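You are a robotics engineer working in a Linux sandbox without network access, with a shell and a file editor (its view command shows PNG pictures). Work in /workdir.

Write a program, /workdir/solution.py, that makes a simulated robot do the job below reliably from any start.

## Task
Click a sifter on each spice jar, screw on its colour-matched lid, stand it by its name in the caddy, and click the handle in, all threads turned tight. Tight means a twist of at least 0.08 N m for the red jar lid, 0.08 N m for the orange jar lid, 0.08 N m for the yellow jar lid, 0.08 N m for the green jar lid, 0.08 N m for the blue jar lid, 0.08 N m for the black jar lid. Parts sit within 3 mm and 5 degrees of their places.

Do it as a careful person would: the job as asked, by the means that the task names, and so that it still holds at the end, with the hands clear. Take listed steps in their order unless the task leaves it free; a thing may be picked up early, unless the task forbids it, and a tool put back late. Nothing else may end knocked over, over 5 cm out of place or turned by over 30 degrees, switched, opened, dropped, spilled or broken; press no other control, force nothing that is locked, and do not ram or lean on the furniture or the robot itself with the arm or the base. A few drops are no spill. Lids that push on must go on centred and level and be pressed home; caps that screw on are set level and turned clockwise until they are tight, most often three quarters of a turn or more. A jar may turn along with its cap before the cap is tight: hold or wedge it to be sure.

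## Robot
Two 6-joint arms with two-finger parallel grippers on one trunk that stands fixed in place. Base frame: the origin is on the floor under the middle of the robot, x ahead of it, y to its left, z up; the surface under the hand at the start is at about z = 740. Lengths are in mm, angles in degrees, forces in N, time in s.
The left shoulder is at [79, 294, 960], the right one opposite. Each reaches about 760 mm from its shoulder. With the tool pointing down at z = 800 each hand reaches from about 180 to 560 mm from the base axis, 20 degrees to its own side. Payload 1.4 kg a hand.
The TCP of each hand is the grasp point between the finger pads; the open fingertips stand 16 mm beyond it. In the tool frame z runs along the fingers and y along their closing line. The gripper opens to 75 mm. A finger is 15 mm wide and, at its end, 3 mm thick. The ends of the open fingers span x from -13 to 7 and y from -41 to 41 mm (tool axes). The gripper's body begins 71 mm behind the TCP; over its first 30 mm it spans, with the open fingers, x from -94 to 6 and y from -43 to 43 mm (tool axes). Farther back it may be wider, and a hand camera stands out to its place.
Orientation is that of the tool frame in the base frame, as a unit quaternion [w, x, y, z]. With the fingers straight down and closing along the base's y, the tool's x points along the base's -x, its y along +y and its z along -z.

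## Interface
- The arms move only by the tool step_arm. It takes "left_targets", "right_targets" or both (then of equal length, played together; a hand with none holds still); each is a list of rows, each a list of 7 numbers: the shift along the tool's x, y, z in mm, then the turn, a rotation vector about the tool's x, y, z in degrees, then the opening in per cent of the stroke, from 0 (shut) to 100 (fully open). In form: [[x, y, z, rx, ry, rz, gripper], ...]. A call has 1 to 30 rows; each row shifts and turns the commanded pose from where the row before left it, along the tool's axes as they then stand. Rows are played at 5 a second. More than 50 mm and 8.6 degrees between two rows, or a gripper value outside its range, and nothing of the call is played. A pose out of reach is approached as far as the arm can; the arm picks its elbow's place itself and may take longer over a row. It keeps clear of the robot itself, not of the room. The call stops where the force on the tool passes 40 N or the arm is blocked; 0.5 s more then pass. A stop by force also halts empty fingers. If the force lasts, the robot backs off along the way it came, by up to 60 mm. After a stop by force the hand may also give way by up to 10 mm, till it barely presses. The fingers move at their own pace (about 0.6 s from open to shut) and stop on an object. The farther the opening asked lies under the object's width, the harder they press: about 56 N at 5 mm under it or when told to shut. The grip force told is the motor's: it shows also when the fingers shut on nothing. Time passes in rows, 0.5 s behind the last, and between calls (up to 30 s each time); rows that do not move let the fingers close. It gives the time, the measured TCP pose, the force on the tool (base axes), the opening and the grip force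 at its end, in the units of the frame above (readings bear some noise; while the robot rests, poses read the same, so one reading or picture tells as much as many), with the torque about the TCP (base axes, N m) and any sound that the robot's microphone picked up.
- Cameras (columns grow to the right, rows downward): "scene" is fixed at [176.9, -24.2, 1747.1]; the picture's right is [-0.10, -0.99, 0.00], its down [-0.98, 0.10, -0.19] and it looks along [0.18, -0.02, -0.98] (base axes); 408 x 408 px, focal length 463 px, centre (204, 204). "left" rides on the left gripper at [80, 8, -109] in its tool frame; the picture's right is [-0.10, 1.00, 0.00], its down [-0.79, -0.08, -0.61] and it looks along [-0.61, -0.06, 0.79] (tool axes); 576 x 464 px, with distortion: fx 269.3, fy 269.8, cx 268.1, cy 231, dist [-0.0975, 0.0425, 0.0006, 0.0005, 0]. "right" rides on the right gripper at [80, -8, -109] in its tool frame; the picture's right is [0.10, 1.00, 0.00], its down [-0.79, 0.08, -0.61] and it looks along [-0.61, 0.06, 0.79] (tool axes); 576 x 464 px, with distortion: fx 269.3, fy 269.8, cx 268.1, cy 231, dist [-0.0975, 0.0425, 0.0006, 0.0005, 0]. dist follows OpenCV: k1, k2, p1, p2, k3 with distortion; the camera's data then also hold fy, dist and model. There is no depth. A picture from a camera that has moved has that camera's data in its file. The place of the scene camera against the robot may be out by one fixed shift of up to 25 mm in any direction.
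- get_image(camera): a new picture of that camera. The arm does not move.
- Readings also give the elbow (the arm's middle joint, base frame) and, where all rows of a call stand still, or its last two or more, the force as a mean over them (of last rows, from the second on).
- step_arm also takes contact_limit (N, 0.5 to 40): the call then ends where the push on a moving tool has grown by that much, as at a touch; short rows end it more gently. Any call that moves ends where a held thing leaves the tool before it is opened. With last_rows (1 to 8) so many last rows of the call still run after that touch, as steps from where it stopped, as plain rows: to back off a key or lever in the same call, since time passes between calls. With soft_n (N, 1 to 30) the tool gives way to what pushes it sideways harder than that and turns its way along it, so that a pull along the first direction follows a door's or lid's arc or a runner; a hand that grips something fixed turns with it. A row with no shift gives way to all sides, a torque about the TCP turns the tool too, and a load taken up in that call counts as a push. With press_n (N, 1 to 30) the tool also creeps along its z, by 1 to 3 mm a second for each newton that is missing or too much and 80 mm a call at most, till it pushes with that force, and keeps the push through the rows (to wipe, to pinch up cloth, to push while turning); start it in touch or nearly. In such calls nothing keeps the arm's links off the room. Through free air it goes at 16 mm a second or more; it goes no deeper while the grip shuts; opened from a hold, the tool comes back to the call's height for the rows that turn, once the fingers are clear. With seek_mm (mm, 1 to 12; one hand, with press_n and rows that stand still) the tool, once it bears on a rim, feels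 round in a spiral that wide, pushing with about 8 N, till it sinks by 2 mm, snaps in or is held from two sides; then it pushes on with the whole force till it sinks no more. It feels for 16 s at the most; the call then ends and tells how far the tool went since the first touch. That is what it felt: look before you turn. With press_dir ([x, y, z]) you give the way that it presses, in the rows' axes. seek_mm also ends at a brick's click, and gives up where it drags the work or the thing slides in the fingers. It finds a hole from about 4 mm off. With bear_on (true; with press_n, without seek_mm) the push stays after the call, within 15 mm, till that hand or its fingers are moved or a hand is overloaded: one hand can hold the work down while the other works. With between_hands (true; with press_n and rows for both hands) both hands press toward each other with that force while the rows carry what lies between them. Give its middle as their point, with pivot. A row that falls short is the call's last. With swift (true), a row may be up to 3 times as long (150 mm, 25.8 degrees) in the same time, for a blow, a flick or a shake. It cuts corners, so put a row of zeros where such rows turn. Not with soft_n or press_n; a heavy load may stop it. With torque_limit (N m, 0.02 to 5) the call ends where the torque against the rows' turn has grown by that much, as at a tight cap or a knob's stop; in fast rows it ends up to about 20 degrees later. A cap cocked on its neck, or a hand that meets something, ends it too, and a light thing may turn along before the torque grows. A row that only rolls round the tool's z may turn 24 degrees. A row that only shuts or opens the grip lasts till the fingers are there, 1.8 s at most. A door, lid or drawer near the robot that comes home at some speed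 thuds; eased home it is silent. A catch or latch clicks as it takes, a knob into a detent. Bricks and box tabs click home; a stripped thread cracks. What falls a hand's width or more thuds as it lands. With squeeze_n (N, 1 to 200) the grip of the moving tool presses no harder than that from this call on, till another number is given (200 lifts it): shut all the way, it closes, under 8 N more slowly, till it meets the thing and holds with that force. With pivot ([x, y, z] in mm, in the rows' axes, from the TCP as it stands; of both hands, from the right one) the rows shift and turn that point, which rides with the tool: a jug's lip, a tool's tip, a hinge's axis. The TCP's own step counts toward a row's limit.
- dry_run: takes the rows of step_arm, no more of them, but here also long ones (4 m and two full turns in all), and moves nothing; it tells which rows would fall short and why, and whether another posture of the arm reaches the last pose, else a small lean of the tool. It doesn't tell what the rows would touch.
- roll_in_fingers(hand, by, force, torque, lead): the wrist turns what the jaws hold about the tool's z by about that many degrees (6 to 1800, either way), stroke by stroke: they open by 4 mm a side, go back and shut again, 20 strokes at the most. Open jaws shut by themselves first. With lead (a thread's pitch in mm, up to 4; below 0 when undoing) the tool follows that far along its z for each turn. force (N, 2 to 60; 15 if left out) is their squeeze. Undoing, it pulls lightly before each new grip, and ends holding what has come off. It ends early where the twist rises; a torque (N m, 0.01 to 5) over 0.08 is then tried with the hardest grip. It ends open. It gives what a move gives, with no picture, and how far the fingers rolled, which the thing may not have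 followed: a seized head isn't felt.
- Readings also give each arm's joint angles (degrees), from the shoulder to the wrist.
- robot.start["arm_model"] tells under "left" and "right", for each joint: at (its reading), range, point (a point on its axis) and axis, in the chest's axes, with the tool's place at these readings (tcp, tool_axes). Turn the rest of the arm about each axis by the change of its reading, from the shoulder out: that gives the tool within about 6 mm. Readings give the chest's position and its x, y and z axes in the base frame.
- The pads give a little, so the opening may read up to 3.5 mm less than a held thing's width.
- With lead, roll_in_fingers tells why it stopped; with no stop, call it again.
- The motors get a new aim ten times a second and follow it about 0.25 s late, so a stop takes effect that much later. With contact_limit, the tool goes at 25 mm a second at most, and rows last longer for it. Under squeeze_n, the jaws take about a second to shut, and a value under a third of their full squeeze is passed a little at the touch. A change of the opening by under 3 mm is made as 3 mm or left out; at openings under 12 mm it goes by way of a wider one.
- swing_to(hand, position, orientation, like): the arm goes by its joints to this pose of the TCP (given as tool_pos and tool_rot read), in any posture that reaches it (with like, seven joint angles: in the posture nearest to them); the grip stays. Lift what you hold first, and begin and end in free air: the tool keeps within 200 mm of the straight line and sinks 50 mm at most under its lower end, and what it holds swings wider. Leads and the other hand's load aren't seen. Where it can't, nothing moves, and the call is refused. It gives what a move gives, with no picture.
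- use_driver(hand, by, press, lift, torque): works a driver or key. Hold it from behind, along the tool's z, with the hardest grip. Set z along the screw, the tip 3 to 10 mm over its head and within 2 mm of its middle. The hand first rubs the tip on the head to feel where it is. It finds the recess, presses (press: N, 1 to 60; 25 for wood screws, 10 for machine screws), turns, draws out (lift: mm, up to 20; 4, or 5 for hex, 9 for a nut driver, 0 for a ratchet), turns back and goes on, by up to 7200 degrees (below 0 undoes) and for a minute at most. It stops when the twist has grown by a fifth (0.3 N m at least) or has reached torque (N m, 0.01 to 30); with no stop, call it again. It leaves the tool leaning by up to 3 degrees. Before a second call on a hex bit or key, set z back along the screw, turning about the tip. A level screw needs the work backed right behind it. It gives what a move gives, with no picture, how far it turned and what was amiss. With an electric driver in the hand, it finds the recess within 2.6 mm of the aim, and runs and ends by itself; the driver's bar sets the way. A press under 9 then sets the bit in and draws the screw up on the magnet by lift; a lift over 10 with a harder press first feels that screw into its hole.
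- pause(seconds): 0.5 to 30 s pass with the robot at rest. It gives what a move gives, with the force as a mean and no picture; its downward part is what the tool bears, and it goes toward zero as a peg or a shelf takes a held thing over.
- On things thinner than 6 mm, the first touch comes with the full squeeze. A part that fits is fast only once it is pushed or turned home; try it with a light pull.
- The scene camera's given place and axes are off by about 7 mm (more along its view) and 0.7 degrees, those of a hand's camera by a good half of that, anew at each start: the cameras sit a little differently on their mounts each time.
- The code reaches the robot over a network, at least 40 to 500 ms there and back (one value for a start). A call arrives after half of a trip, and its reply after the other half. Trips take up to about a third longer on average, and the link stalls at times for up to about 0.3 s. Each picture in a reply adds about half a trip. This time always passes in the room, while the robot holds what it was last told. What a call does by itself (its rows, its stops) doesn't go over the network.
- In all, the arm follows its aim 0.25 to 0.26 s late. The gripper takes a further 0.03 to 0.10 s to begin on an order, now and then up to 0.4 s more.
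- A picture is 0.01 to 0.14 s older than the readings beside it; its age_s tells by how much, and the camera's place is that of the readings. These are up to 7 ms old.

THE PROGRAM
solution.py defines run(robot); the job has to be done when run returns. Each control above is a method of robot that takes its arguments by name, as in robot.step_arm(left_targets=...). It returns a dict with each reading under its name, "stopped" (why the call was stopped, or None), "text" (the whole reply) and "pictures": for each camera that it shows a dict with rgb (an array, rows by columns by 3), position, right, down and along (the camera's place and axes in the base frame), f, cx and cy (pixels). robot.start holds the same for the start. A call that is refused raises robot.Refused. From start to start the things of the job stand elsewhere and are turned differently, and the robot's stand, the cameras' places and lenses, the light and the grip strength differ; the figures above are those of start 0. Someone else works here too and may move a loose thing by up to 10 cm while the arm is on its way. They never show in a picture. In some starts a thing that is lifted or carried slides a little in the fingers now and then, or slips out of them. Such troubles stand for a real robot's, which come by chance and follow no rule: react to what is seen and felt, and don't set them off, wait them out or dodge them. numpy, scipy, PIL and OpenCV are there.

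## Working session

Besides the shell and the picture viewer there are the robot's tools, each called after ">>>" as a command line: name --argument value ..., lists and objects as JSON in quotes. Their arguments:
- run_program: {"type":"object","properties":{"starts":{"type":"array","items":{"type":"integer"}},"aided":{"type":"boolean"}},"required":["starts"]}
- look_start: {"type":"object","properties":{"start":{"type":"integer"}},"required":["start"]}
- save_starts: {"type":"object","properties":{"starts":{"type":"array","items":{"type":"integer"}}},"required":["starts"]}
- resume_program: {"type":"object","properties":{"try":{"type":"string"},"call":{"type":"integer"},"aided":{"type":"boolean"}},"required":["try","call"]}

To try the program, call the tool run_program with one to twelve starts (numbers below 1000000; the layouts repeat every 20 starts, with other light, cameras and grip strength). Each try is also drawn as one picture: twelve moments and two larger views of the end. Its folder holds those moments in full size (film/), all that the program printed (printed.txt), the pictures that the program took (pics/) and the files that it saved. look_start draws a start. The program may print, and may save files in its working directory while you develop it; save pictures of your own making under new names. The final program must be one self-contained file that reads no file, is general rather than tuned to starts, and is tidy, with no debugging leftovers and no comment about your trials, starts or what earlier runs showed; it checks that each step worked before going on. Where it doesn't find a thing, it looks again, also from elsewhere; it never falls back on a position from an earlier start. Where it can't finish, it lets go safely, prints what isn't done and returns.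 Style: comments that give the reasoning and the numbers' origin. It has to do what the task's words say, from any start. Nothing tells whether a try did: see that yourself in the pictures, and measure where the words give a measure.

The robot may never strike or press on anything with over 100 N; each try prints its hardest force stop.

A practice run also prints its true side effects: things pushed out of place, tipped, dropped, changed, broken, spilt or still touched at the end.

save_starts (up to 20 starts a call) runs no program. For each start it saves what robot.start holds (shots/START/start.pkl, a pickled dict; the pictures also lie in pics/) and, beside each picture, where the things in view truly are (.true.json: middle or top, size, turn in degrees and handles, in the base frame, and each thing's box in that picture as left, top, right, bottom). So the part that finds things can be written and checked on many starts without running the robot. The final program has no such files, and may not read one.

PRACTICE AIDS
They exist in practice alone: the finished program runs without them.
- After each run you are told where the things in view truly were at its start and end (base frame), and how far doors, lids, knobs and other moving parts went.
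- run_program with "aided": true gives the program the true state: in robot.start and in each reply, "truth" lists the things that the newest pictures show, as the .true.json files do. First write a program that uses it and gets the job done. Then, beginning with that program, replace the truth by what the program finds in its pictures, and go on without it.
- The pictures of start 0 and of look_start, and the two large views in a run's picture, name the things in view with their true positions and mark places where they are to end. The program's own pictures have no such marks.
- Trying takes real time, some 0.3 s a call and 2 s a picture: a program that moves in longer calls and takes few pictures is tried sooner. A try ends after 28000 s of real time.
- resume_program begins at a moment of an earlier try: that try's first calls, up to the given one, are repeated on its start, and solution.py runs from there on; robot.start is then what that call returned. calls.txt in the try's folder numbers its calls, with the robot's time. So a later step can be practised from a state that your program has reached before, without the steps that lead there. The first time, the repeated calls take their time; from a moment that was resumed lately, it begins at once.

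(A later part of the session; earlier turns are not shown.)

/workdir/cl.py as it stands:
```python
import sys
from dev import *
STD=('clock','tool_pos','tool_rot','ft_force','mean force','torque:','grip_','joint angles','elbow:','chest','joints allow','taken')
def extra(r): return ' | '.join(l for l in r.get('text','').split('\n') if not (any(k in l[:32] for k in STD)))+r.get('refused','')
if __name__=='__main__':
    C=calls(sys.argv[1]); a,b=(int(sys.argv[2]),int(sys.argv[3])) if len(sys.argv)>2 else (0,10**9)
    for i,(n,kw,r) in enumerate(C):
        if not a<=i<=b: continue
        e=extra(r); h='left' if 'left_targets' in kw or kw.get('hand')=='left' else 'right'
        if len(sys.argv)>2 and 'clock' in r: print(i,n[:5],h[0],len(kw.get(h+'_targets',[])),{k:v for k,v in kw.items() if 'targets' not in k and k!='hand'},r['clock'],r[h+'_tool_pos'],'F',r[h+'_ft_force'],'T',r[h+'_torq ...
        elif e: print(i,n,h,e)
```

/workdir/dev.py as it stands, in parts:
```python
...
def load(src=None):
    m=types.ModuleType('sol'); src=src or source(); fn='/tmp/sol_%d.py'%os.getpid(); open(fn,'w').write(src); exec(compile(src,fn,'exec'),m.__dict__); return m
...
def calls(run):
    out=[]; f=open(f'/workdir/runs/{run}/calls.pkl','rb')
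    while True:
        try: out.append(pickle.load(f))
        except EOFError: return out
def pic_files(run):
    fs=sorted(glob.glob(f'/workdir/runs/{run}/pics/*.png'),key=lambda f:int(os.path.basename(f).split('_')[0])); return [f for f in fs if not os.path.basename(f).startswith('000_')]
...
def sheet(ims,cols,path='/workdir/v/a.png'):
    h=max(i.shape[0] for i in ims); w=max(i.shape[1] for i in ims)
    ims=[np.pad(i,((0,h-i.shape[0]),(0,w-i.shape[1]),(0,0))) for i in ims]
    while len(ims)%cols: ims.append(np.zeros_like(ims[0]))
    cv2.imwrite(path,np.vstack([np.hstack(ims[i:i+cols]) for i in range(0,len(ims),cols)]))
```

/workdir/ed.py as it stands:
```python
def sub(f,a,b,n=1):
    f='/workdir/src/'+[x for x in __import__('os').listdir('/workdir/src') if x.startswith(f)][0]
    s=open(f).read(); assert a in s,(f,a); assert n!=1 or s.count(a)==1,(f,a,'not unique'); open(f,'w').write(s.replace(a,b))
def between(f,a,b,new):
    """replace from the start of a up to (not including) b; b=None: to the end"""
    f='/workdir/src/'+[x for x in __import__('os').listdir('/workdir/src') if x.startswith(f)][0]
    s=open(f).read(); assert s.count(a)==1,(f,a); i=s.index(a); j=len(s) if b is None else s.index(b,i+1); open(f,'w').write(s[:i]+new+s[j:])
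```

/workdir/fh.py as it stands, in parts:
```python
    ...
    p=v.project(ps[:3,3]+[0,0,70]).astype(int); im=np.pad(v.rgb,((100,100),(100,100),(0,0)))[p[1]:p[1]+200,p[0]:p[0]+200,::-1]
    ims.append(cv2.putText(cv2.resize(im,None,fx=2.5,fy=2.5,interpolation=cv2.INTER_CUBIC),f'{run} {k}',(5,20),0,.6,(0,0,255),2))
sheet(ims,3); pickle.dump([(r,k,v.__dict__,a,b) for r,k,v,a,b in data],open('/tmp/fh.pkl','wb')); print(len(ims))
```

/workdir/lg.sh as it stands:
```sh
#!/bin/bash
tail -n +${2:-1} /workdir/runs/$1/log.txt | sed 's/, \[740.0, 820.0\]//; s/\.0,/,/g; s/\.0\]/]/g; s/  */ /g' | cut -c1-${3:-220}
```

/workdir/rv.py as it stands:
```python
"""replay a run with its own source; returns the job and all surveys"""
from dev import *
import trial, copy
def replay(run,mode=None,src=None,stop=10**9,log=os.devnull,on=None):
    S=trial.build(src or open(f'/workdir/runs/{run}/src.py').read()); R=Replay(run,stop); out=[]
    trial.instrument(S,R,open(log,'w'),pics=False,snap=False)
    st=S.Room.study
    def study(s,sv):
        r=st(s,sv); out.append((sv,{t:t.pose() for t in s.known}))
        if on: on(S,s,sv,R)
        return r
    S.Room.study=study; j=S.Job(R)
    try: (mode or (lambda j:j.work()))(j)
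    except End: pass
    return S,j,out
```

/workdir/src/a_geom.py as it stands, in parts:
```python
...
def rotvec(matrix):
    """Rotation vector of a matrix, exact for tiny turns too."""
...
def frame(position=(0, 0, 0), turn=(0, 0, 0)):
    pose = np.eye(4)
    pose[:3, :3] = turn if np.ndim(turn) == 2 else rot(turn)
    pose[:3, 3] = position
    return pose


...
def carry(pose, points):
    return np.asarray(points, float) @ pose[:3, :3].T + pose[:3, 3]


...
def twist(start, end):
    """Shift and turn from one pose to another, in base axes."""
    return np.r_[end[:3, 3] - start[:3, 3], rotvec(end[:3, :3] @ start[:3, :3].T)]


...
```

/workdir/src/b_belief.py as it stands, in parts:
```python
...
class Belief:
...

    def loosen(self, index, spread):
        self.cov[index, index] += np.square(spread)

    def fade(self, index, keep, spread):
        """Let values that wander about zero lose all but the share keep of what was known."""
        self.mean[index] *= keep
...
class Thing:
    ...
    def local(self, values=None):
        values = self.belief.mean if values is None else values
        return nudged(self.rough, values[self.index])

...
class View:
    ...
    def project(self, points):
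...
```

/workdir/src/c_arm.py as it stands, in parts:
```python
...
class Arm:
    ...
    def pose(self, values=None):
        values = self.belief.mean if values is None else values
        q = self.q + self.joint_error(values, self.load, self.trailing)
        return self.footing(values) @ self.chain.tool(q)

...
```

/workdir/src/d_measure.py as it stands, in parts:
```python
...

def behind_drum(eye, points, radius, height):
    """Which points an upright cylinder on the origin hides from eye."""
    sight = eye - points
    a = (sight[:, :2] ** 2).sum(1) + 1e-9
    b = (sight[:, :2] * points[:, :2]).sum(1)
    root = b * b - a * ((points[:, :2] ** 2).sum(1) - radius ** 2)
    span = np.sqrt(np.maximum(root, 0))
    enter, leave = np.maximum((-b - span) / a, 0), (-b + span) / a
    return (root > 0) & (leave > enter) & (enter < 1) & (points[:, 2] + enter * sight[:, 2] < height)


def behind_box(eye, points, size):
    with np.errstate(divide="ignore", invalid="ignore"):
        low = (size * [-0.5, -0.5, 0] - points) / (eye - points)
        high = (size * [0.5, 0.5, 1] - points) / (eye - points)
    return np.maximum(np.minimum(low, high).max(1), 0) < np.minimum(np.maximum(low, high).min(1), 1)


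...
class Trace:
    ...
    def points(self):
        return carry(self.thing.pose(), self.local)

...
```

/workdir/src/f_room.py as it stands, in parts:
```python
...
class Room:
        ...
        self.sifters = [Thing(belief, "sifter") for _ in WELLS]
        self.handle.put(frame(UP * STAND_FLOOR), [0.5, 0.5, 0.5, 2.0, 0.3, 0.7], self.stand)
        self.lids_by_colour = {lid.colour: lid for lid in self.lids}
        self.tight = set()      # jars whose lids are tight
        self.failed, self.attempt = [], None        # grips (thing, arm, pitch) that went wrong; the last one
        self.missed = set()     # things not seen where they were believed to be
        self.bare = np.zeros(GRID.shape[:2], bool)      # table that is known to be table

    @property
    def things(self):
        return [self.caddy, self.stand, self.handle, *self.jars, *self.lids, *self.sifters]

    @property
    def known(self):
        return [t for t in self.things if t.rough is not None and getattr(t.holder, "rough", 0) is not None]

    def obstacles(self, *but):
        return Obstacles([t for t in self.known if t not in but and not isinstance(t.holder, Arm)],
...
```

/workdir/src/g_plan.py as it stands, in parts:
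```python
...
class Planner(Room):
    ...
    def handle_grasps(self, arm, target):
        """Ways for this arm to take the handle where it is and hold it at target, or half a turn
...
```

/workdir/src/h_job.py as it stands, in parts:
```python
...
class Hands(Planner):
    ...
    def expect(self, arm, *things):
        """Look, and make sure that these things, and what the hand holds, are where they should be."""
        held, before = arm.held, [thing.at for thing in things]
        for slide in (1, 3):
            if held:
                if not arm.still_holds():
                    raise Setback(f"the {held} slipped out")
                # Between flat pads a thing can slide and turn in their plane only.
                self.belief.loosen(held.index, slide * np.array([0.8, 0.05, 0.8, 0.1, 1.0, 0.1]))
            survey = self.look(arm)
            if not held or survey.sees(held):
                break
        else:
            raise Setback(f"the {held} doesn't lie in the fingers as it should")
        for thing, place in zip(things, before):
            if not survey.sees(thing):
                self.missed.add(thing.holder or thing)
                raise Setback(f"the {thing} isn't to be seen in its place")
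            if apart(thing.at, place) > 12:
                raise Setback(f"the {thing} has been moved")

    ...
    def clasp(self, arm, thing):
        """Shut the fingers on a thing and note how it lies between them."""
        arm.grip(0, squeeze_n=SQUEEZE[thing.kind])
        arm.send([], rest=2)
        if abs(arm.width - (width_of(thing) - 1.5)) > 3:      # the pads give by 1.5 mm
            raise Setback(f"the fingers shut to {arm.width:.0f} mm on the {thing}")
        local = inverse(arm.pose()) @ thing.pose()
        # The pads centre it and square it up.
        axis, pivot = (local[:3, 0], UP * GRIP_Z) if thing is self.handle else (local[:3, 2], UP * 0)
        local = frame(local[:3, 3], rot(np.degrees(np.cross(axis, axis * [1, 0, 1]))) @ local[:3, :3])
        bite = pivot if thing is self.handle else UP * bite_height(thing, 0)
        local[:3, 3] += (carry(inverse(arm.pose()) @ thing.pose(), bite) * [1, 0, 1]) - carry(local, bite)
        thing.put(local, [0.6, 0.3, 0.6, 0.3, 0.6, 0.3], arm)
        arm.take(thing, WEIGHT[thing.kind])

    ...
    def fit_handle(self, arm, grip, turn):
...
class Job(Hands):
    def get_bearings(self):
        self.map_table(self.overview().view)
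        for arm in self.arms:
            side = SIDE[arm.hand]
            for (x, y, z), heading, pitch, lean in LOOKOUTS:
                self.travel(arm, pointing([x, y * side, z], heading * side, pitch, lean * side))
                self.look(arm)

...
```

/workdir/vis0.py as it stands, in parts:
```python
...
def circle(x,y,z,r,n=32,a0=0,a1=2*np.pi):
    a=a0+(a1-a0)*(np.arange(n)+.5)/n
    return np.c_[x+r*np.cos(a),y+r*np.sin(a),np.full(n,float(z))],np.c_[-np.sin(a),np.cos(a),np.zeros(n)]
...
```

```bash
cd /workdir && ./lg.sh 015_start6 13 | head -32; echo; ./lg.sh 015_start0 13 170 | head -150
```

```text
[24|58] fit_handle L [ -1.9 1.4 143.2] 180
[27|68] pic 12 left n=7 sup=0.90 dhand [ 0.5 0.4 -0.1] cpu 0.2
[30|74] settled [-2.4 0. -4.2] rot [ 0.4 -0.1 -0.1]
[32|76] clasped w=17.1 local [ 15.2 23.1 136.5]
[33|79] insert L caddy 30.0 18.0
[35|84] pic 13 left n=10 sup=0.78 dhand [-2.1 0.5 -2.2] held 0.06 d[0. 0. 0. 0. 0. 0.] cpu 0.3
[36|84] pic 14 left n=10 sup=0.78 dhand [-0. -0. -0.1] held 0.58 d[ 6.7 -0.4 3. 0.2 2.3 0.2] cpu 0.3
[38|87] pic 15 left n=8 sup=0.80 dhand [-0.4 -0.1 -0.7] held 0.65 d[ 0.5 -0.1 0.8 0.1 0.1 0. ] cpu 0.3
[43|96] settled [0.1 0.3 1.6] rot [-0. 0. 0.2]
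[45|100] bear F=4 miss [ 0.7 -0.5 5.2] z=24.0 hd=-3 ft [ 3.2 -2.3 9. ] tq=0.010 w=17.1 
[45|100] press_home L [449.2 -2. 893.8] (12,20,28,34)
[46|102] bear F=12 miss [ 9.5 -5.9 10.7] z=20.7 hd=-3 ft [ 2.3 -1.2 16.1] tq=0.020 w=17.1 
[47|104] bear F=20 miss [ 7.9 -5. 9.5] z=19.6 hd=-3 ft [-1.3 0.3 21.8] tq=0.030 w=17.1 
[48|106] Traceback (most recent call last):
 File "/workdir/trial.py", line 65, in run
 if mode: mode(S,R,int(os.getcwd().split('start')[-1].split('_')[0]))
 ~~~~^^^^^^^^^^^^^^^^^^^^^^^^^^^^^^^^^^^^^^^^^^^^^^^^^^^^^^^
 File "solution.py", line 9, in mode
 j.fit_handle(*max(o,key=lambda o:o[0])[1:]); j.overview()
 ~~~~~~~~~~~~^^^^^^^^^^^^^^^^^^^^^^^^^^^^^^^
 File "/workdir/trial.py", line 23, in g
 r=f(s,*a,**k)
 File "/tmp/sol_3541.py", line 1675, in fit_handle
 if not self.press_home(arm, goal(HANDLE_FLOOR), (12, 20, 28, 34)):
 ~~~~~~~~~~~~~~~^^^^^^^^^^^^^^^^^^^^^^^^^^^^^^^^^^^^^^^^^^^
 File "/workdir/trial.py", line 23, in g
 r=f(s,*a,**k)
 File "/tmp/sol_3541.py", line 1569, in press_home
 arm.bear([pose] * 3, np.linspace(-arm.lift, force, 4)[1:], point, rest=2)
 ~~~~~~~~^^^^^^^^^^^^^^^^^^^^^^^^^^^^^^^^^^^^^^^^^^^^^^^^^^^^^^^^^^^^^^^^^
 File "/workdir/trial.py", line 23, in g
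 r=f(s,*a,**k)

[24|61] --- next (plan 0.4s)
[24|61] shift green jar [288. 204. 740.] 
[24|61] pick R green jar 20 55.0
[26|67] pic 12 right n=9 sup=1.00 dhand [-0. -0.3 -1.6] cpu 0.2
[28|72] settled [0.1 0.4 1.1] rot [ 0. -0.1 0.2]
[30|75] clasped w=43.7 local [16.1 0. 53.9]
[30|75] set_down R [288. 204. 740.] 65.7
[32|82] pic 13 right n=5 sup=0.98 dhand [-0.7 0.1 -0.6] held 0.82 d[-0.1 0.1 -0.1 0. -0. -0. ] cpu 0.2
[36|88] pic 14 right n=6 sup=0.96 dhand [ 0.4 -0.8 -0.3] cpu 0.2
[36|88] --- next (plan 0.4s)
[36|88] shift black jar [ 444. -444. 740.] 
[36|88] pick R black jar 20 -3.8
[38|95] pic 15 right n=1 sup=0.91 dhand [-0.3 0.5 -0.7] MOVED black jar[-86.9 -10.6 0. ] cpu 0.4
[38|95] PRINT the black jar has been moved
[38|95] recover
[38|95] --- next (plan 0.9s)
[38|95] click_sifter sifter orange jar R -12 26.7 -10.7
[38|95] pick R sifter -12 26.7
[40|102] pic 16 right n=2 sup=0.96 dhand [ 0.8 0.2 -0.3] cpu 0.1
[41|104] settled [-0.6 0.1 -0. ] rot [ 0.1 0.2 -0. ]
[43|107] clasped w=36.5 local [-4.1 -0. 17.2]
[43|107] insert R orange jar 80.0 73.0
[45|112] pic 17 right n=3 sup=0.90 dhand [0.6 0.2 0.2] held 0.70 d[ 0.6 0. 0. -0. 0.4 -0. ] cpu 0.2
[47|115] pic 18 right n=2 sup=0.78 dhand [ 0. -0.4 0.3] held 0.67 d[ 0.4 0. -0.4 -0. 0.7 -0. ] cpu 0.2
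[48|117] settled [ 0.4 -0.2 -0.7] rot [ 0. 0.4 -0. ]
[50|120] bear F=4 miss [-1. 0.4 0.6] z=73.1 hd=-11 ft [-1.3 -0.1 4.2] tq=0.020 w=36.5 
[50|120] press_home R [ 389.2 -362. 829.4] (15,23,31)
[51|122] bear F=15 miss [-0.6 0. 0.8] z=73.1 hd=-11 ft [-0.6 -0.5 15.1] tq=-0.030 w=36.5 
[52|124] bear F=23 miss [-0.2 -0.1 -1.6] z=70.7 hd=-11 ft [ 0.2 -0. 21.7] tq=0.010 w=36.5 snap
[53|126] bear F=0 miss [-0.2 0. -2. ] z=70.3 hd=-11 ft [ 1.2 0.3 -0.1] tq=0.010 w=36.5 
[56|128] pic 19 right n=2 sup=0.87 dhand [ 0.1 0.2 -0.3] cpu 0.2
[56|128] --- next (plan 0.7s)
[56|128] click_sifter sifter blue jar R 0 92.3 8.4
[56|128] pick R sifter 0 92.3
[58|135] pic 20 right n=4 sup=0.99 dhand [-0.5 -0.5 -0.1] cpu 0.1
[59|138] settled [-0.8 0.6 -0.5] rot [ 0.1 -0. -0.1]
[61|140] clasped w=36.0 local [-0.1 0. 16.2]
[61|140] insert R blue jar 80.0 73.0
[63|146] pic 21 right n=7 sup=0.88 dhand [-0.3 0.4 0.1] held 0.78 d[ 0.1 0. 0. 0.1 -0.5 0. ] cpu 0.3
[65|149] pic 22 right n=6 sup=0.88 dhand [-0.5 0.1 0.4] held 1.00 d[ 0. 0. -0.2 0.1 0.1 0. ] cpu 0.3
[70|156] settled [-1. -0.2 1. ] rot [-0.1 0. 0.2]
[72|160] bear F=4 miss [-0.2 0.2 0.2] z=73.1 hd=9 ft [0.8 1.1 5.1] tq=-0.010 w=36.0 
[72|160] press_home R [ 430.6 -245.1 828.4] (15,23,31)
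[73|161] bear F=15 miss [0. 0.2 1.1] z=73.4 hd=9 ft [ 2. 0.3 16. ] tq=0.010 w=36.0 
[74|163] bear F=23 miss [-0.2 0.3 -0.5] z=71.8 hd=8 ft [-0.1 -0.2 21. ] tq=0.000 w=36.0 snap
[75|165] bear F=0 miss [ 0.1 0.4 -0.5] z=71.8 hd=8 ft [0.4 0.5 0.5] tq=0.000 w=36.0 
[78|168] pic 23 right n=8 sup=0.90 dhand [-0.3 -0.3 -0.3] cpu 0.3
[78|168] --- next (plan 0.6s)
[78|168] click_sifter sifter black jar R 0 45.7 -6.0
[78|168] pick R sifter 0 45.7
[80|172] pic 24 right n=4 sup=1.00 dhand [-0.6 -0.5 0.1] cpu 0.2
[83|177] settled [-0.5 0.4 0.3] rot [ 0.2 0.2 -0.1]
[85|180] clasped w=36.2 local [-1.1 -0. 17.7]
[85|180] insert R black jar 80.0 73.0
[87|185] pic 25 right n=3 sup=0.85 dhand [-0.1 0.5 0.5] held 0.85 d[-0.2 0.1 -0.1 0.1 -0.6 0. ] cpu 0.2
[89|187] pic 26 right n=3 sup=0.89 dhand [-0.5 -0. 0. ] held 1.00 d[-0.2 -0. 0.2 0.1 -0.4 0. ] cpu 0.2
[94|195] settled [-2.3 0.7 -1.9] rot [-0. -0.2 0.4]
[96|199] bear F=4 miss [ 0.1 1.3 -0. ] z=73.1 hd=-6 ft [-0.2 -0.7 4.9] tq=-0.010 w=36.0 
[96|199] press_home R [ 496.2 -346.2 830.1] (15,23,31)
[97|200] bear F=15 miss [0.1 1.2 0.2] z=72.5 hd=-6 ft [-1.3 0.2 14.3] tq=-0.030 w=36.0 
[98|202] bear F=23 miss [ 0.6 1.3 -2.5] z=69.9 hd=-6 ft [ 2.1 -0.3 21.9] tq=-0.030 w=36.0 snap
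[99|204] bear F=0 miss [-0.1 1.5 -2.3] z=70.0 hd=-6 ft [ 2.1 -0.5 -0.9] tq=-0.020 w=36.0 
[102|206] pic 27 right n=3 sup=0.87 dhand [-0.7 -1.1 -0.4] cpu 0.1
[102|206] --- next (plan 0.5s)
[102|206] click_sifter sifter yellow jar R 0 68.5 24.2
[102|206] pick R sifter 0 68.5
[104|212] pic 28 right n=2 sup=0.96 dhand [-0.8 -0.5 -0.7] cpu 0.1
[107|217] settled [ 0.3 1.6 -0.3] rot [-0. 0.2 -0.1]
[109|220] clasped w=36.5 local [ 0.4 -0. 17.8]
[109|220] insert R yellow jar 80.0 73.0
[111|224] pic 29 right n=7 sup=0.98 dhand [-0.4 0.3 -0.2] held 0.93 d[-0.1 0.1 -0.5 0.1 -0.1 0. ] cpu 0.3
[113|226] pic 30 right n=7 sup=1.00 dhand [0.1 0.6 0.1] held 0.96 d[ 0.2 -0. -0.3 0. 0.2 0. ] cpu 0.3
[118|234] settled [-1.2 0.2 0.6] rot [-0.1 0.2 0.1]
[120|237] bear F=4 miss [-0.4 0.2 0.1] z=72.8 hd=24 ft [0.7 0.5 2.9] tq=0.030 w=36.5 
[120|237] press_home R [ 336.4 -176. 829.3] (15,23,31)
[121|239] bear F=15 miss [-0.5 0.3 0.4] z=72.7 hd=24 ft [-0.3 -0.2 14. ] tq=0.040 w=36.5 
[122|241] bear F=23 miss [-0.5 0.3 -2. ] z=70.3 hd=24 ft [ 0.2 0.3 19.8] tq=0.020 w=36.5 snap
[123|242] bear F=0 miss [-0.8 0.2 -2.2] z=70.1 hd=24 ft [-0.9 0.5 -1.1] tq=0.000 w=36.5 
[126|245] pic 31 right n=7 sup=0.98 dhand [ 0.1 -0.6 -0.2] cpu 0.3
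[126|245] --- next (plan 0.3s)
[126|245] click_sifter sifter red jar R 10 43.3 6.0
[126|245] pick R sifter 10 43.3
[128|249] pic 32 right n=3 sup=1.00 dhand [0. 0.2 0.1] cpu 0.1
[129|251] settled [-0.7 0. 0.5] rot [-0.1 0. -0.2]
[131|254] clasped w=36.0 local [ 0.6 0. 17.6]
[131|254] insert R red jar 80.0 73.0
[133|258] pic 33 right n=3 sup=0.91 dhand [0. 0.3 0.1] held 0.93 d[ 0.3 0. 0.2 0.3 -0.3 -0. ] cpu 0.2
[135|261] pic 34 right n=2 sup=0.88 dhand [-0.1 -0.8 0.3] held 0.93 d[-0.2 -0. 0.1 -0. -0.1 0. ] cpu 0.2
[136|263] settled [-0. 0.2 -0.8] rot [-0.1 0.1 0.1]
[138|266] bear F=4 miss [-0.2 0.8 -0. ] z=73.1 hd=6 ft [0.2 0.6 2.8] tq=0.020 w=36.0 
[138|266] press_home R [ 521.1 -251.5 830.1] (15,23,31)
[139|268] bear F=15 miss [0.5 0.7 0.2] z=72.5 hd=6 ft [-1.1 -0.2 14. ] tq=0.030 w=36.0 
[140|270] bear F=23 miss [ 1.2 1. -1.9] z=70.5 hd=6 ft [ 1.6 0. 21.6] tq=0.020 w=36.0 snap
[141|271] bear F=0 miss [-0.1 1.1 -2.1] z=70.2 hd=6 ft [-3.5 0.3 -0.8] tq=0.050 w=36.0 
[144|274] pic 35 right n=3 sup=0.89 dhand [-0.2 -0.2 -0.6] cpu 0.1
[144|274] --- next (plan 0.2s)
[144|274] click_sifter sifter green jar L 0 -44.5 -22.6
[144|274] pick L sifter 0 -44.5
[147|284] pic 36 left n=3 sup=0.93 dhand [-1.4 -0.3 -0.4] cpu 0.1
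[148|286] settled [-0.1 0.5 0.9] rot [ 0. 0. -0.1]
[150|289] clasped w=36.7 local [-2.1 -0. 16.4]
[150|289] insert L green jar 80.0 73.0
[152|293] pic 37 left n=6 sup=0.95 dhand [-0.3 -0. 0.1] held 0.78 d[-0.2 -0.1 -0.4 -0.1 0.2 -0. ] cpu 0.2
[154|295] pic 38 left n=6 sup=0.95 dhand [-0.1 0. 0.2] held 0.81 d[ 0.2 0. -0.2 0. 0.1 -0. ] cpu 0.2
[158|301] settled [-0.3 -0. 0.6] rot [ 0.2 0.3 -0.1]
[160|305] bear F=4 miss [-0.4 -0.1 0.9] z=73.7 hd=-23 ft [ 1.2 -0.3 5.3] tq=0.020 w=36.7 
[160|305] press_home L [287. 205.8 828.1] (15,23,31)
[161|307] bear F=15 miss [-0.2 0.2 1.7] z=74.0 hd=-23 ft [ 0.8 -0.4 16.5] tq=-0.020 w=36.7 
[162|308] bear F=23 miss [-0.2 -0.1 -0.4] z=71.9 hd=-23 ft [ 0.6 -0.6 22.6] tq=0.020 w=36.7 snap
[163|310] bear F=0 miss [-0.5 0.1 0.2] z=72.5 hd=-23 ft [ 0.6 -0.3 0.3] tq=-0.030 w=36.7 
[166|312] pic 39 left n=7 sup=1.00 dhand [-0.2 -0.6 -0.1] cpu 0.2
[166|312] --- next (plan 0.4s)
[166|312] put_lid_on green lid green jar L -22.9 (-122.6,77.4)
[166|312] pick L green lid 0 -22.9
[168|316] pic 40 left n=5 sup=0.96 dhand [0.8 0.1 0.7] cpu 0.1
[170|320] settled [-0.2 0.6 0.3] rot [ 0.1 0.3 -0.1]
[172|323] clasped w=44.9 local [-1.3 -0. 21.3]
[172|323] insert L green jar 81.3 67.0
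[174|329] pic 41 left n=7 sup=0.98 dhand [ 0.1 0.2 -0.2] held 1.00 d[-1.1 -0.1 -0.6 -0. 0.1 -0. ] cpu 0.2
[174|329] PRINT the green jar isn't to be seen in its place
[174|329] recover
[175|332] set_down L [336. 12. 740.] -46.2
[177|338] pic 42 left n=2 sup=0.97 dhand [-0.6 -0.2 -0.4] held 1.00 d[-0.2 0. 0.1 0.1 -0.5 0. ] MISSED green jar cpu 0.2
[181|344] pic 43 left n=2 sup=0.89 dhand [-0.3 0.1 -0.5] MISSED green jar cpu 0.2
[181|344] overview
[183|350] pic 44 scene n=15 sup=0.89 cpu 0.3
[183|350] --- next (plan 0.5s)
[183|350] put_lid_on yellow lid yellow jar R 28.6 (-75.8,124.2)
[183|350] pick R yellow lid 0 28.6
[185|357] pic 45 right n=4 sup=0.96 dhand [0.2 0.4 0. ] cpu 0.1
[188|363] settled [ 0.7 -0. 1.4] rot [ 0.2 0.2 -0.2]
[190|366] clasped w=44.9 local [-1.7 -0. 20.9]
[190|366] insert R yellow jar 81.3 67.0
[192|371] pic 46 right n=2 sup=0.98 dhand [-0.4 -0.1 -0.4] held 0.97 d[-0.4 0. 0.2 -0. 0.6 -0. ] cpu 0.2
[192|371] PRINT the yellow jar isn't to be seen in its place
[192|371] recover
[193|374] set_down R [300. -84. 740.] 42.0
[195|379] pic 47 right n=3 sup=0.96 dhand [-0. -0.1 0.4] held 0.97 d[-0.1 0. 0.1 -0. -0.1 0. ] cpu 0.1
[199|385] pic 48 right n=3 sup=0.94 dhand [-0.2 -0. -0.3] cpu 0.1
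[199|385] --- next (plan 0.5s)
[199|385] put_lid_on yellow lid yellow jar R 42.1 (-75.8,124.2)
[199|385] pick R yellow lid 0 42.1
[201|387] pic 49 right n=3 sup=0.98 dhand [ 0.2 -0.1 0.1] cpu 0.1
[202|390] settled [ 0.3 -0.3 1. ] rot [-0.2 0.1 -0.1]
[204|393] clasped w=45.1 local [-1.7 0. 21.2]
[204|393] insert R yellow jar 81.3 67.0
[206|399] pic 50 right n=3 sup=0.97 dhand [-0.2 -0. -0.3] held 0.97 d[ 0.3 0. 0.5 -0. 0.6 0. ] cpu 0.2
[206|399] PRINT the yellow jar isn't to be seen in its place
[206|399] STOP
[206|399] END
```

```bash
cd /workdir && cat > sh.py <<'EOF'
"""sh.py run:pic[:x0,y0,x1,y1] ... -> v/a.png (annotated pictures; coordinates in the 2x image)"""
from dev import *
ims=[]; cols=2; sc=1
for a in sys.argv[1:]:
    if a[0]=='c': cols=int(a[1:]); continue
    if a[0]=='s': sc=float(a[1:]); continue
    p=a.split(':'); run=p[0] if '_' in p[0] else glob.glob(f'runs/{p[0]}_*')[0][5:]
    for k in p[1].split(','):
        raw=k[0]=='r'; k=int(k.lstrip('r'))
        im=cv2.resize(cv2.imread(pic_files(run)[k-1]),None,fx=2,fy=2,interpolation=cv2.INTER_CUBIC) if raw else cv2.imread(f'runs/{run}/ann/{k:03d}.jpg')
        if len(p)>2: x0,y0,x1,y1=map(int,p[2].split(',')); im=im[y0:y1,x0:x1]
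        im=cv2.resize(im,None,fx=sc,fy=sc,interpolation=cv2.INTER_AREA if sc<1 else cv2.INTER_CUBIC)
        ims.append(cv2.putText(im.copy(),f'{run} {k}',(5,16),0,.5,(0,0,255),1))
sheet(ims,cols)
EOF
python3 sh.py 015_start0:41,46:200,50,900,650 015_start6:14,15:200,0,900,600; python3 cl.py 015_start6 44 48
```

```text
44 step_ l 13 {} 99.2 [449.0, -18.1, 915.0] F [2.6, -1.2, 5.0] T [0.15, 0.17, -0.08] w 17.1 
45 step_ l 3 {} 100.5 [449.8, -17.0, 913.5] F [3.2, -2.3, 9.0] T [0.06, 0.2, 0.01] w 17.1 
46 step_ l 5 {} 102.2 [453.5, -18.5, 909.3] F [1.5, -1.1, 16.6] T [0.04, 0.02, 0.02] w 17.1 
47 step_ l 5 {} 103.8 [451.3, -16.7, 905.1] F [-0.4, 0.2, 22.1] T [-0.02, -0.12, 0.03] w 17.1 
48 step_ l 5 {} 105.6 [453.3, -19.6, 912.4] F [-1.1, 0.6, 2.7] T [0.01, -0.1, -0.03] w 17.1 stops so far: 1 | stopped in row 5 (left hand): the arm was blocked; the commanded pose is now the measured one
```

View /workdir/v/a.png

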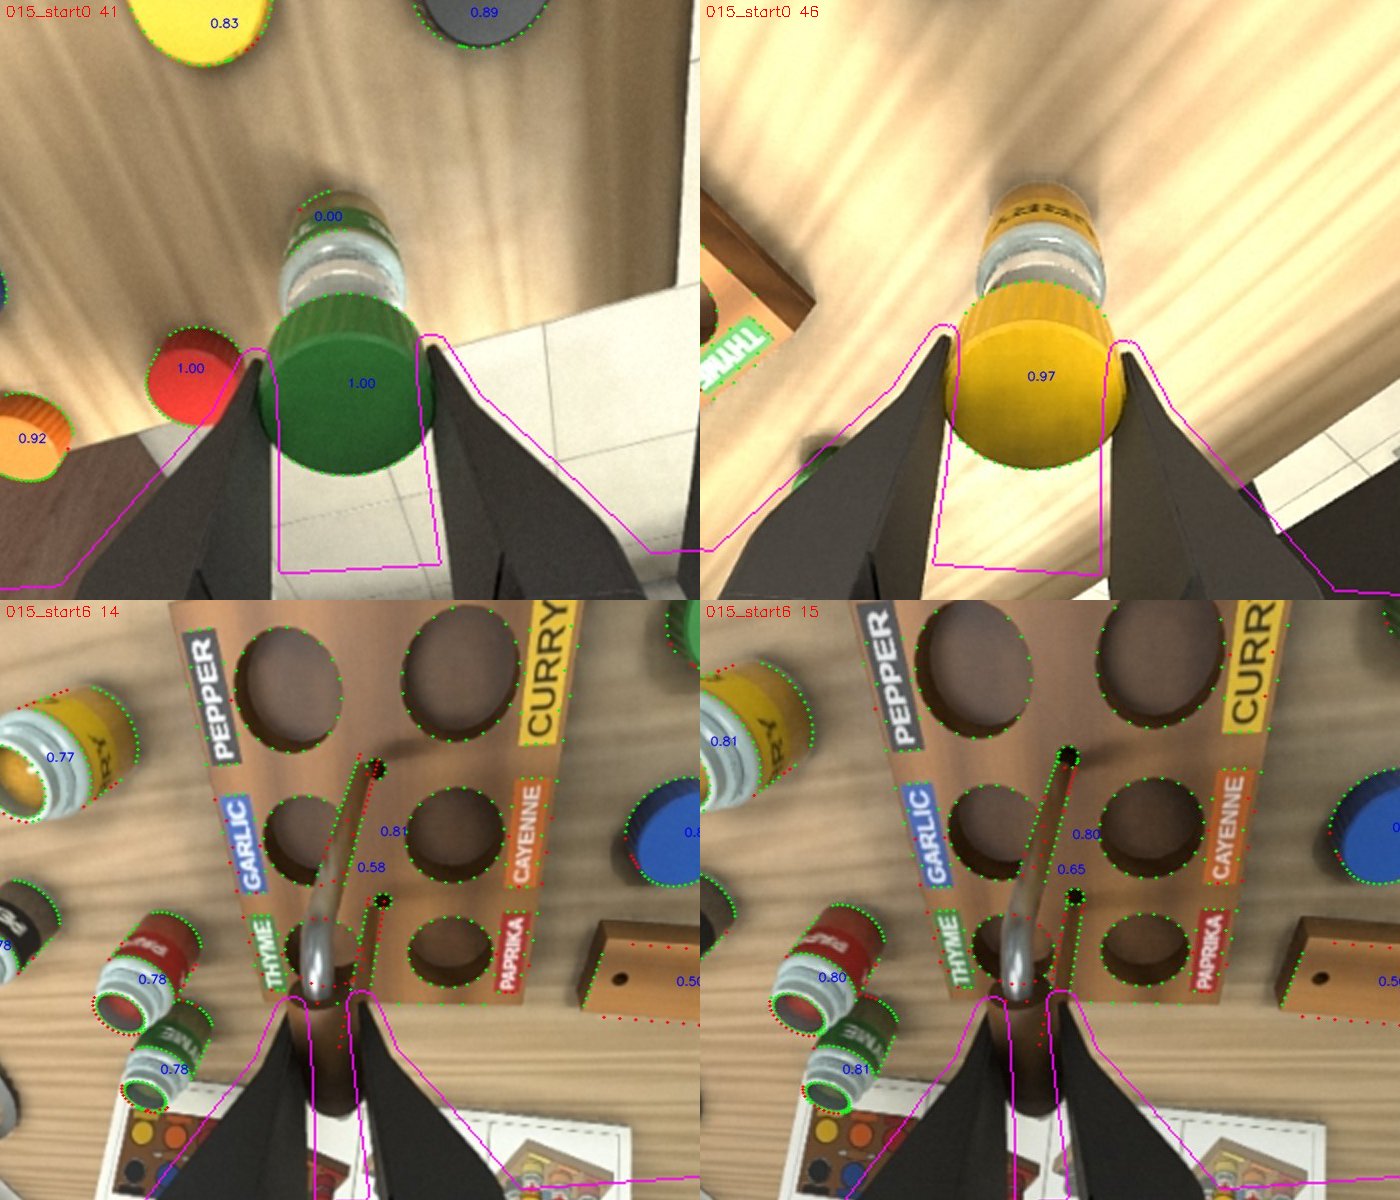

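```bash
cd /workdir && python3 sh.py c3 s2 015_start6:r13,r14,r15:450,100,700,450; ls runs/015_start6/film; cat > aim.py <<'EOF'
"""commanded vs measured pose per call"""
from dev import *
S=load(); C=calls(sys.argv[1]); a,b=int(sys.argv[2]),int(sys.argv[3])
def rp(r,h):
    from scipy.spatial.transform import Rotation as Ro
    w,x,y,z=r[h+'_tool_rot']; return S.frame(r[h+'_tool_pos'],Ro.from_quat([x,y,z,w]).as_matrix())
aim={h:rp(C[0][2],h) for h in S.SIDE}
for i,(n,kw,r) in enumerate(C):
    for h in S.SIDE:
        if h+'_targets' in kw:
            for row in kw[h+'_targets']: aim[h]=aim[h]@S.frame(row[:3],row[3:6])
            if a<=i<=b: print(i,h,S.twist(rp(r,h),aim[h]),r[h+'_ft_force'],r['stopped'])
            if r['stopped']: aim[h]=rp(r,h)
EOF
python3 aim.py 015_start6 44 48; python3 aim.py 015_start0 50 53;  python3 aim.py 015_start0 97 98; grep -h -i block runs/0*/calls.txt | head
```

```text
00_0s.png
01_7s.png
02_15s.png
03_26s.png
04_37s.png
05_44s.png
06_58s.png
07_64s.png
08_76s.png
09_91s.png
10_96s.png
11_106s.png
44 left [ 1.66 -1.94 -5.6  -0.28  0.04  0.35] [2.6, -1.2, 5.0] None
45 left [ -5.56   7.93 -22.79   2.95   2.55  -0.11] [3.2, -2.3, 9.0] None
46 left [-24.43  25.91 -59.64   8.78   8.02  -0.3 ] [1.5, -1.1, 16.6] None
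47 left [-38.3   41.23 -84.95  13.35  11.75  -0.62] [-0.4, 0.2, 22.1] None
48 left [ -57.63   62.08 -123.82   19.62   17.25   -1.19] [-1.1, 0.6, 2.7] stopped in row 5 (left hand): the arm was blocked; the commanded pose is now the measured one
50 right [  5.19  -0.92 -10.09  -0.05  -0.74   0.06] [-1.3, -0.1, 4.2] None
51 right [ 12.14  -1.73 -35.63  -0.3   -2.33   0.19] [-0.8, 0.5, 14.8] None
52 right [ 16.37  -2.48 -51.14  -0.61  -3.3    0.09] [0.9, -0.6, 22.6] None
53 right [ 0.54 -0.45  2.65  0.09  0.07 -0.07] [1.2, 0.3, -0.1] None
97 right [ -7.98   0.21 -45.76   0.23   3.27   0.14] [-1.1, 0.5, 13.5] None
98 right [-14.72   0.93 -66.49   0.51   4.87   0.39] [2.5, -0.2, 22.4] None
```

View /workdir/v/a.png

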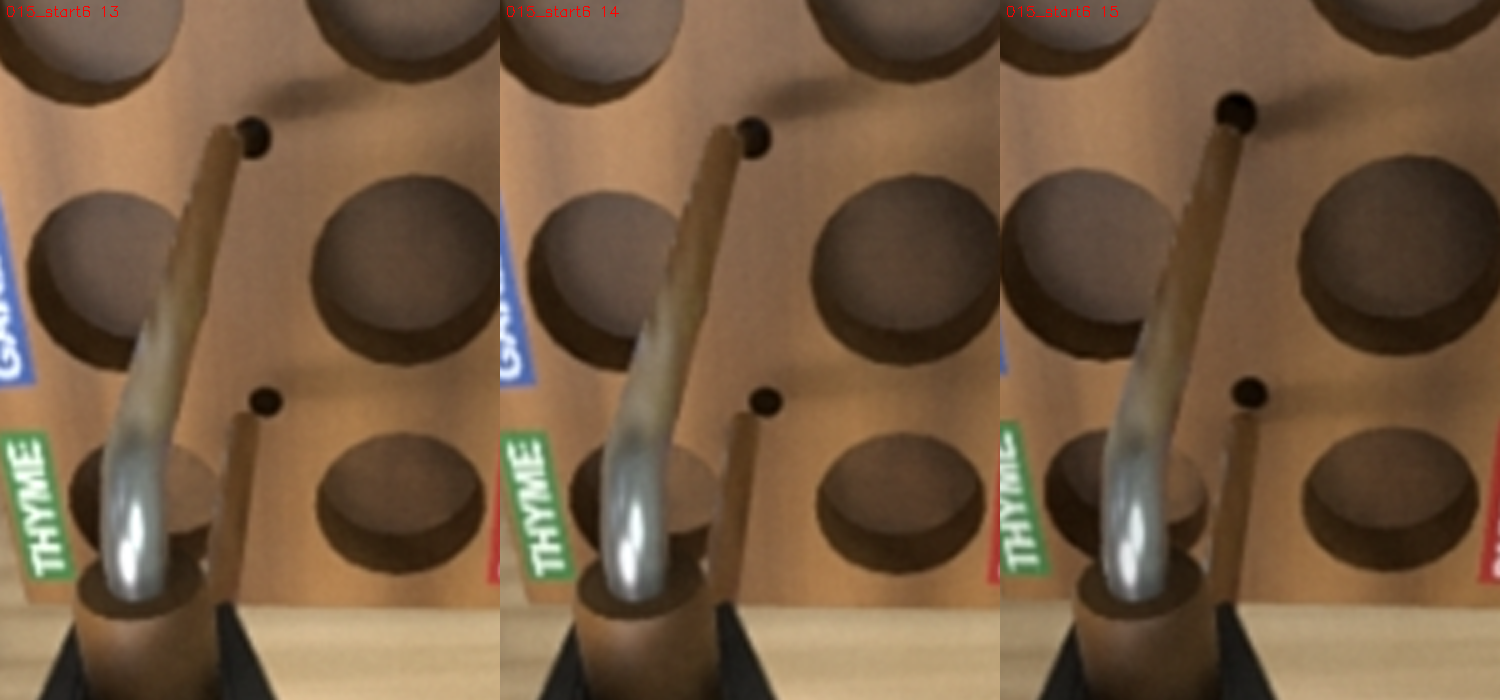

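View /workdir/runs/015_start6/film.png

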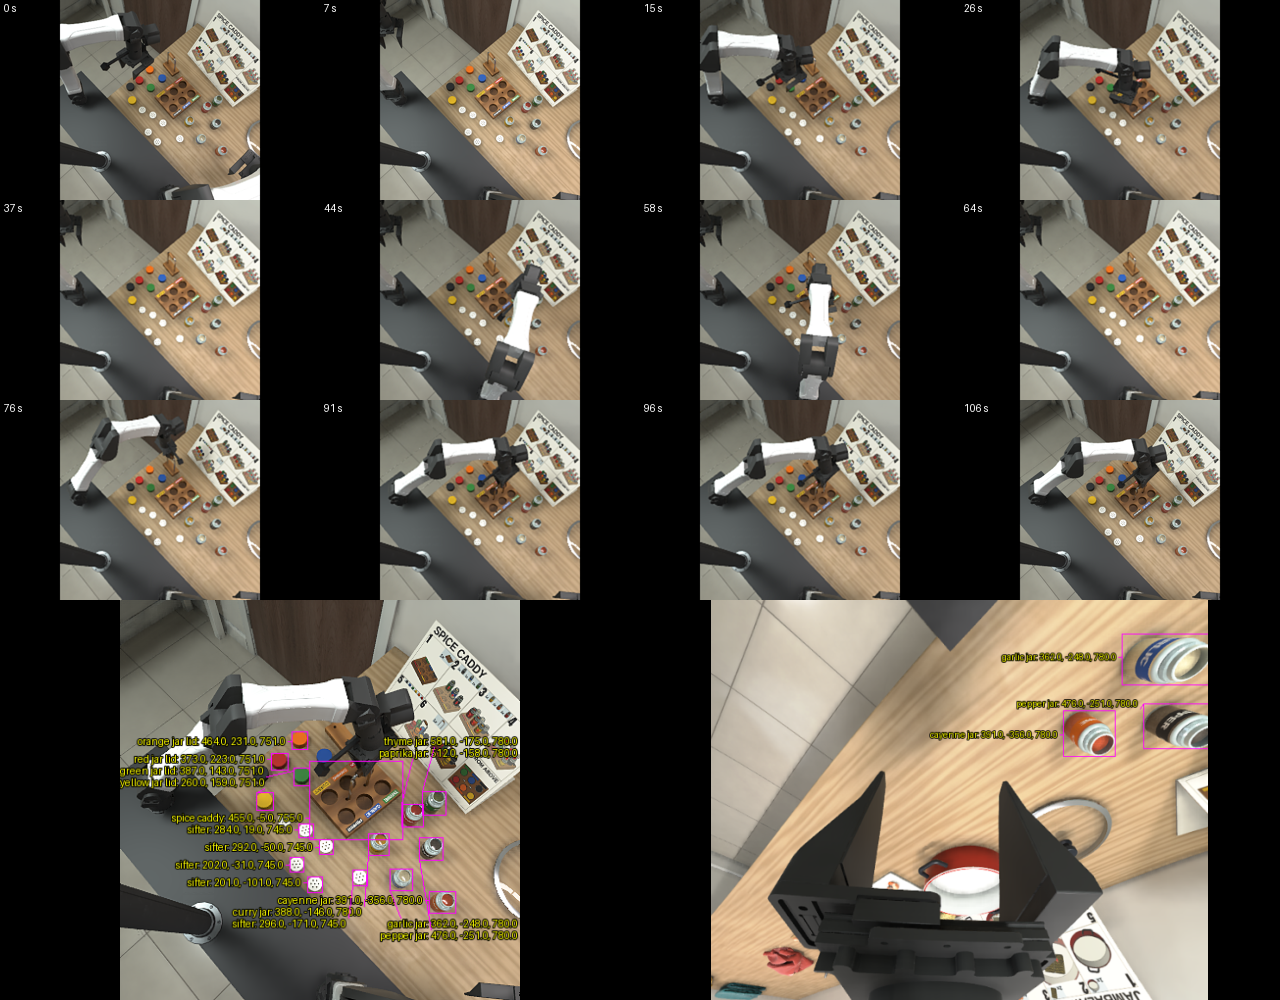

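```bash
cd /workdir && cat > fh3.py <<'EOF'
from rv import *
def m(j):
    S=sys.modules['sol']; j.get_bearings(); t=j.caddy.pose()@S.frame(S.UP*S.HANDLE_FLOOR)
    o=[(mm,a,g,tt) for a in j.arms for mm,g,tt in j.handle_grasps(a,t)]
    try: j.fit_handle(*max(o,key=lambda o:o[0])[1:])
    except Exception: pass
S,j,out=replay('015_start6',m); ims=[]
for sv,poses in out[13:15]:
    v=sv.view; ph=poses[j.handle]; print(ph[:3,3],S.rotvec(ph[:3,:3]),v.eye)
    for x in (-33,33):
        c=v.project(S.carry(ph,[x,0,10])).astype(int); k=10; im=cv2.resize(v.rgb[c[1]-20:c[1]+20,c[0]-18:c[0]+18,::-1],None,fx=k,fy=k,interpolation=cv2.INTER_CUBIC)
        im=np.clip((im-im.mean((0,1)))*2.5+128,0,255).astype(np.uint8)
        for z,col in ((0,(0,0,255)),(10,(0,255,0)),(20,(255,0,0))):
            for q in v.project(S.carry(ph,S.arc(3.9,z,24,centre=(x,0))[0])): cv2.circle(im,tuple(int(a) for a in (q-c+[18.5,20.5])*k),1,col,-1)
        ims.append(im)
sheet(ims,4)
EOF
python3 fh3.py
```

```text
[438.36  -2.59 784.86] [ 0.04  2.65 -6.34] [ 348.98   36.05 1031.74]
[447.12  -1.75 770.16] [ 0.35  0.75 -5.36] [ 348.86   33.88 1014.82]
```

View /workdir/v/a.png

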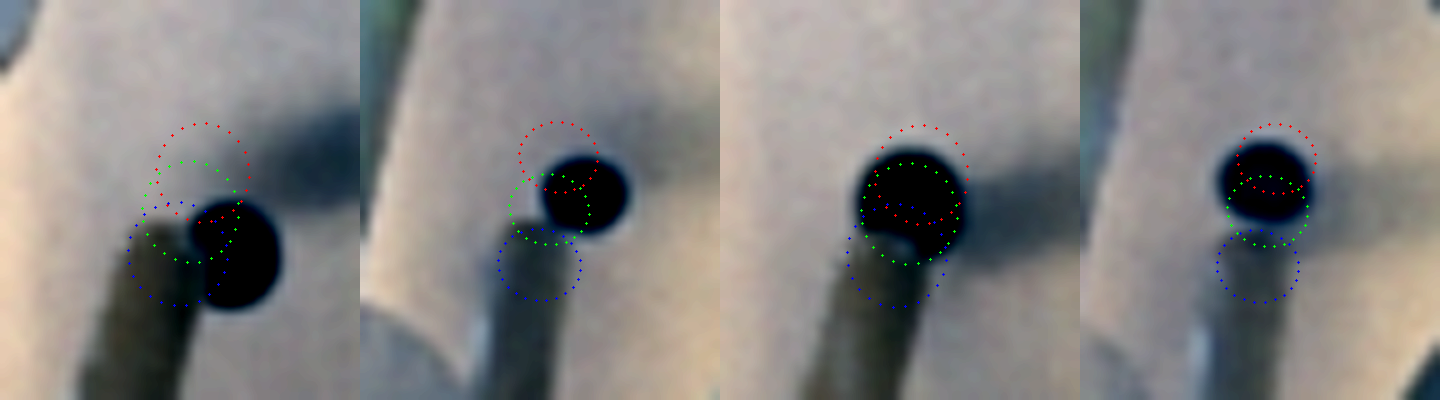

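```bash
cd /workdir && cat > /tmp/p.py <<'EOF'
from ed import *
sub('b','''    def loosen(self, index, spread):
        self.cov[index, index] += np.square(spread)
''','''    def loosen(self, index, spread):
        """spread: a deviation for each value, or rows of changes that they may make together."""
        ways = np.diag(spread) if np.ndim(spread) == 1 else spread
        self.cov[np.ix_(index, index)] += ways.T @ ways
''')
sub('b','''    @property
    def at(self):''','''    def may_turn(self, axis, pivot, degrees):
        """Allow for a turn about an axis through pivot, both in the holder's frame."""
        turn = degrees * np.asarray(axis)
        self.belief.loosen(self.index, np.r_[np.cross(np.radians(turn), self.local()[:3, 3] - pivot), turn][None])

    @property
    def at(self):''')
between('d','def behind_drum(','def behind_box','''def behind_drum(eye, points, radius, height):
    """Which points an upright cylinder on the origin hides from eye."""
    sight = eye - points
    a = (sight[:, :2] ** 2).sum(1) + 1e-9
    b = (sight[:, :2] * points[:, :2]).sum(1)
    span = np.sqrt(np.maximum(b * b - a * ((points[:, :2] ** 2).sum(1) - radius ** 2), 0))
    ends = np.sort((np.array([[0], [height]]) - points[:, 2]) / (sight[:, 2] + 1e-9), 0)
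    return np.maximum((-b - span) / a, ends[0]).clip(0) < np.minimum((-b + span) / a, ends[1]).clip(None, 1)


''')
sub('h','''                self.belief.loosen(held.index, slide * np.array([0.8, 0.05, 0.8, 0.1, 1.0, 0.1]))
''','''                self.belief.loosen(held.index, slide * np.array([0.7, 0.05, 0.7, 0.05, 0.05, 0.05]))
                held.may_turn([0, 1, 0], BITE, slide * (0.3 if held is self.handle else 1.0))
                if held is self.handle:     # its round bar can also roll between them
                    held.may_turn(held.local()[:3, 0], BITE, slide * 1.0)
''')
sub('h','''        thing.put(local, [0.6, 0.3, 0.6, 0.3, 0.6, 0.3], arm)
''','''        thing.put(local, [0.6, 0.3, 0.6, 0.1, 0.1, 0.1], arm)
        thing.may_turn([0, 1, 0], BITE, 0.4)
        thing.may_turn(local[:3, 0], BITE, 2.0 if thing is self.handle else 0.3)
''')
EOF
python3 /tmp/p.py; sed -i "s/replay('015_start6',m)/replay('015_start6',m,source(),log='\/tmp\/l.txt')/; s/out\[13:15\]/out[12:14]/" fh3.py; python3 fh3.py; tail -5 /tmp/l.txt
```

```text
[444.37  -5.93 788.6 ] [-1.54  0.33 -5.63] [ 349.11   36.02 1031.91]
[27|68]   pic 12 left n=7 sup=0.90 dhand [ 0.5  0.4 -0.1] cpu 0.3
[30|74]   settled [-2.4  0.  -4.2] rot [ 0.4 -0.1 -0.1]
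[32|76]   clasped w=17.1 local [ 15.2  23.1 136.5]
[33|79] insert L  caddy 30.0 18.0
[35|84]   pic 13 left n=10 sup=0.78 dhand [-2.1  0.5 -2.1] held 0.75 d[ 0.1 -3.9  0.7  1.7 -0.2 -0.2] cpu 0.7
```

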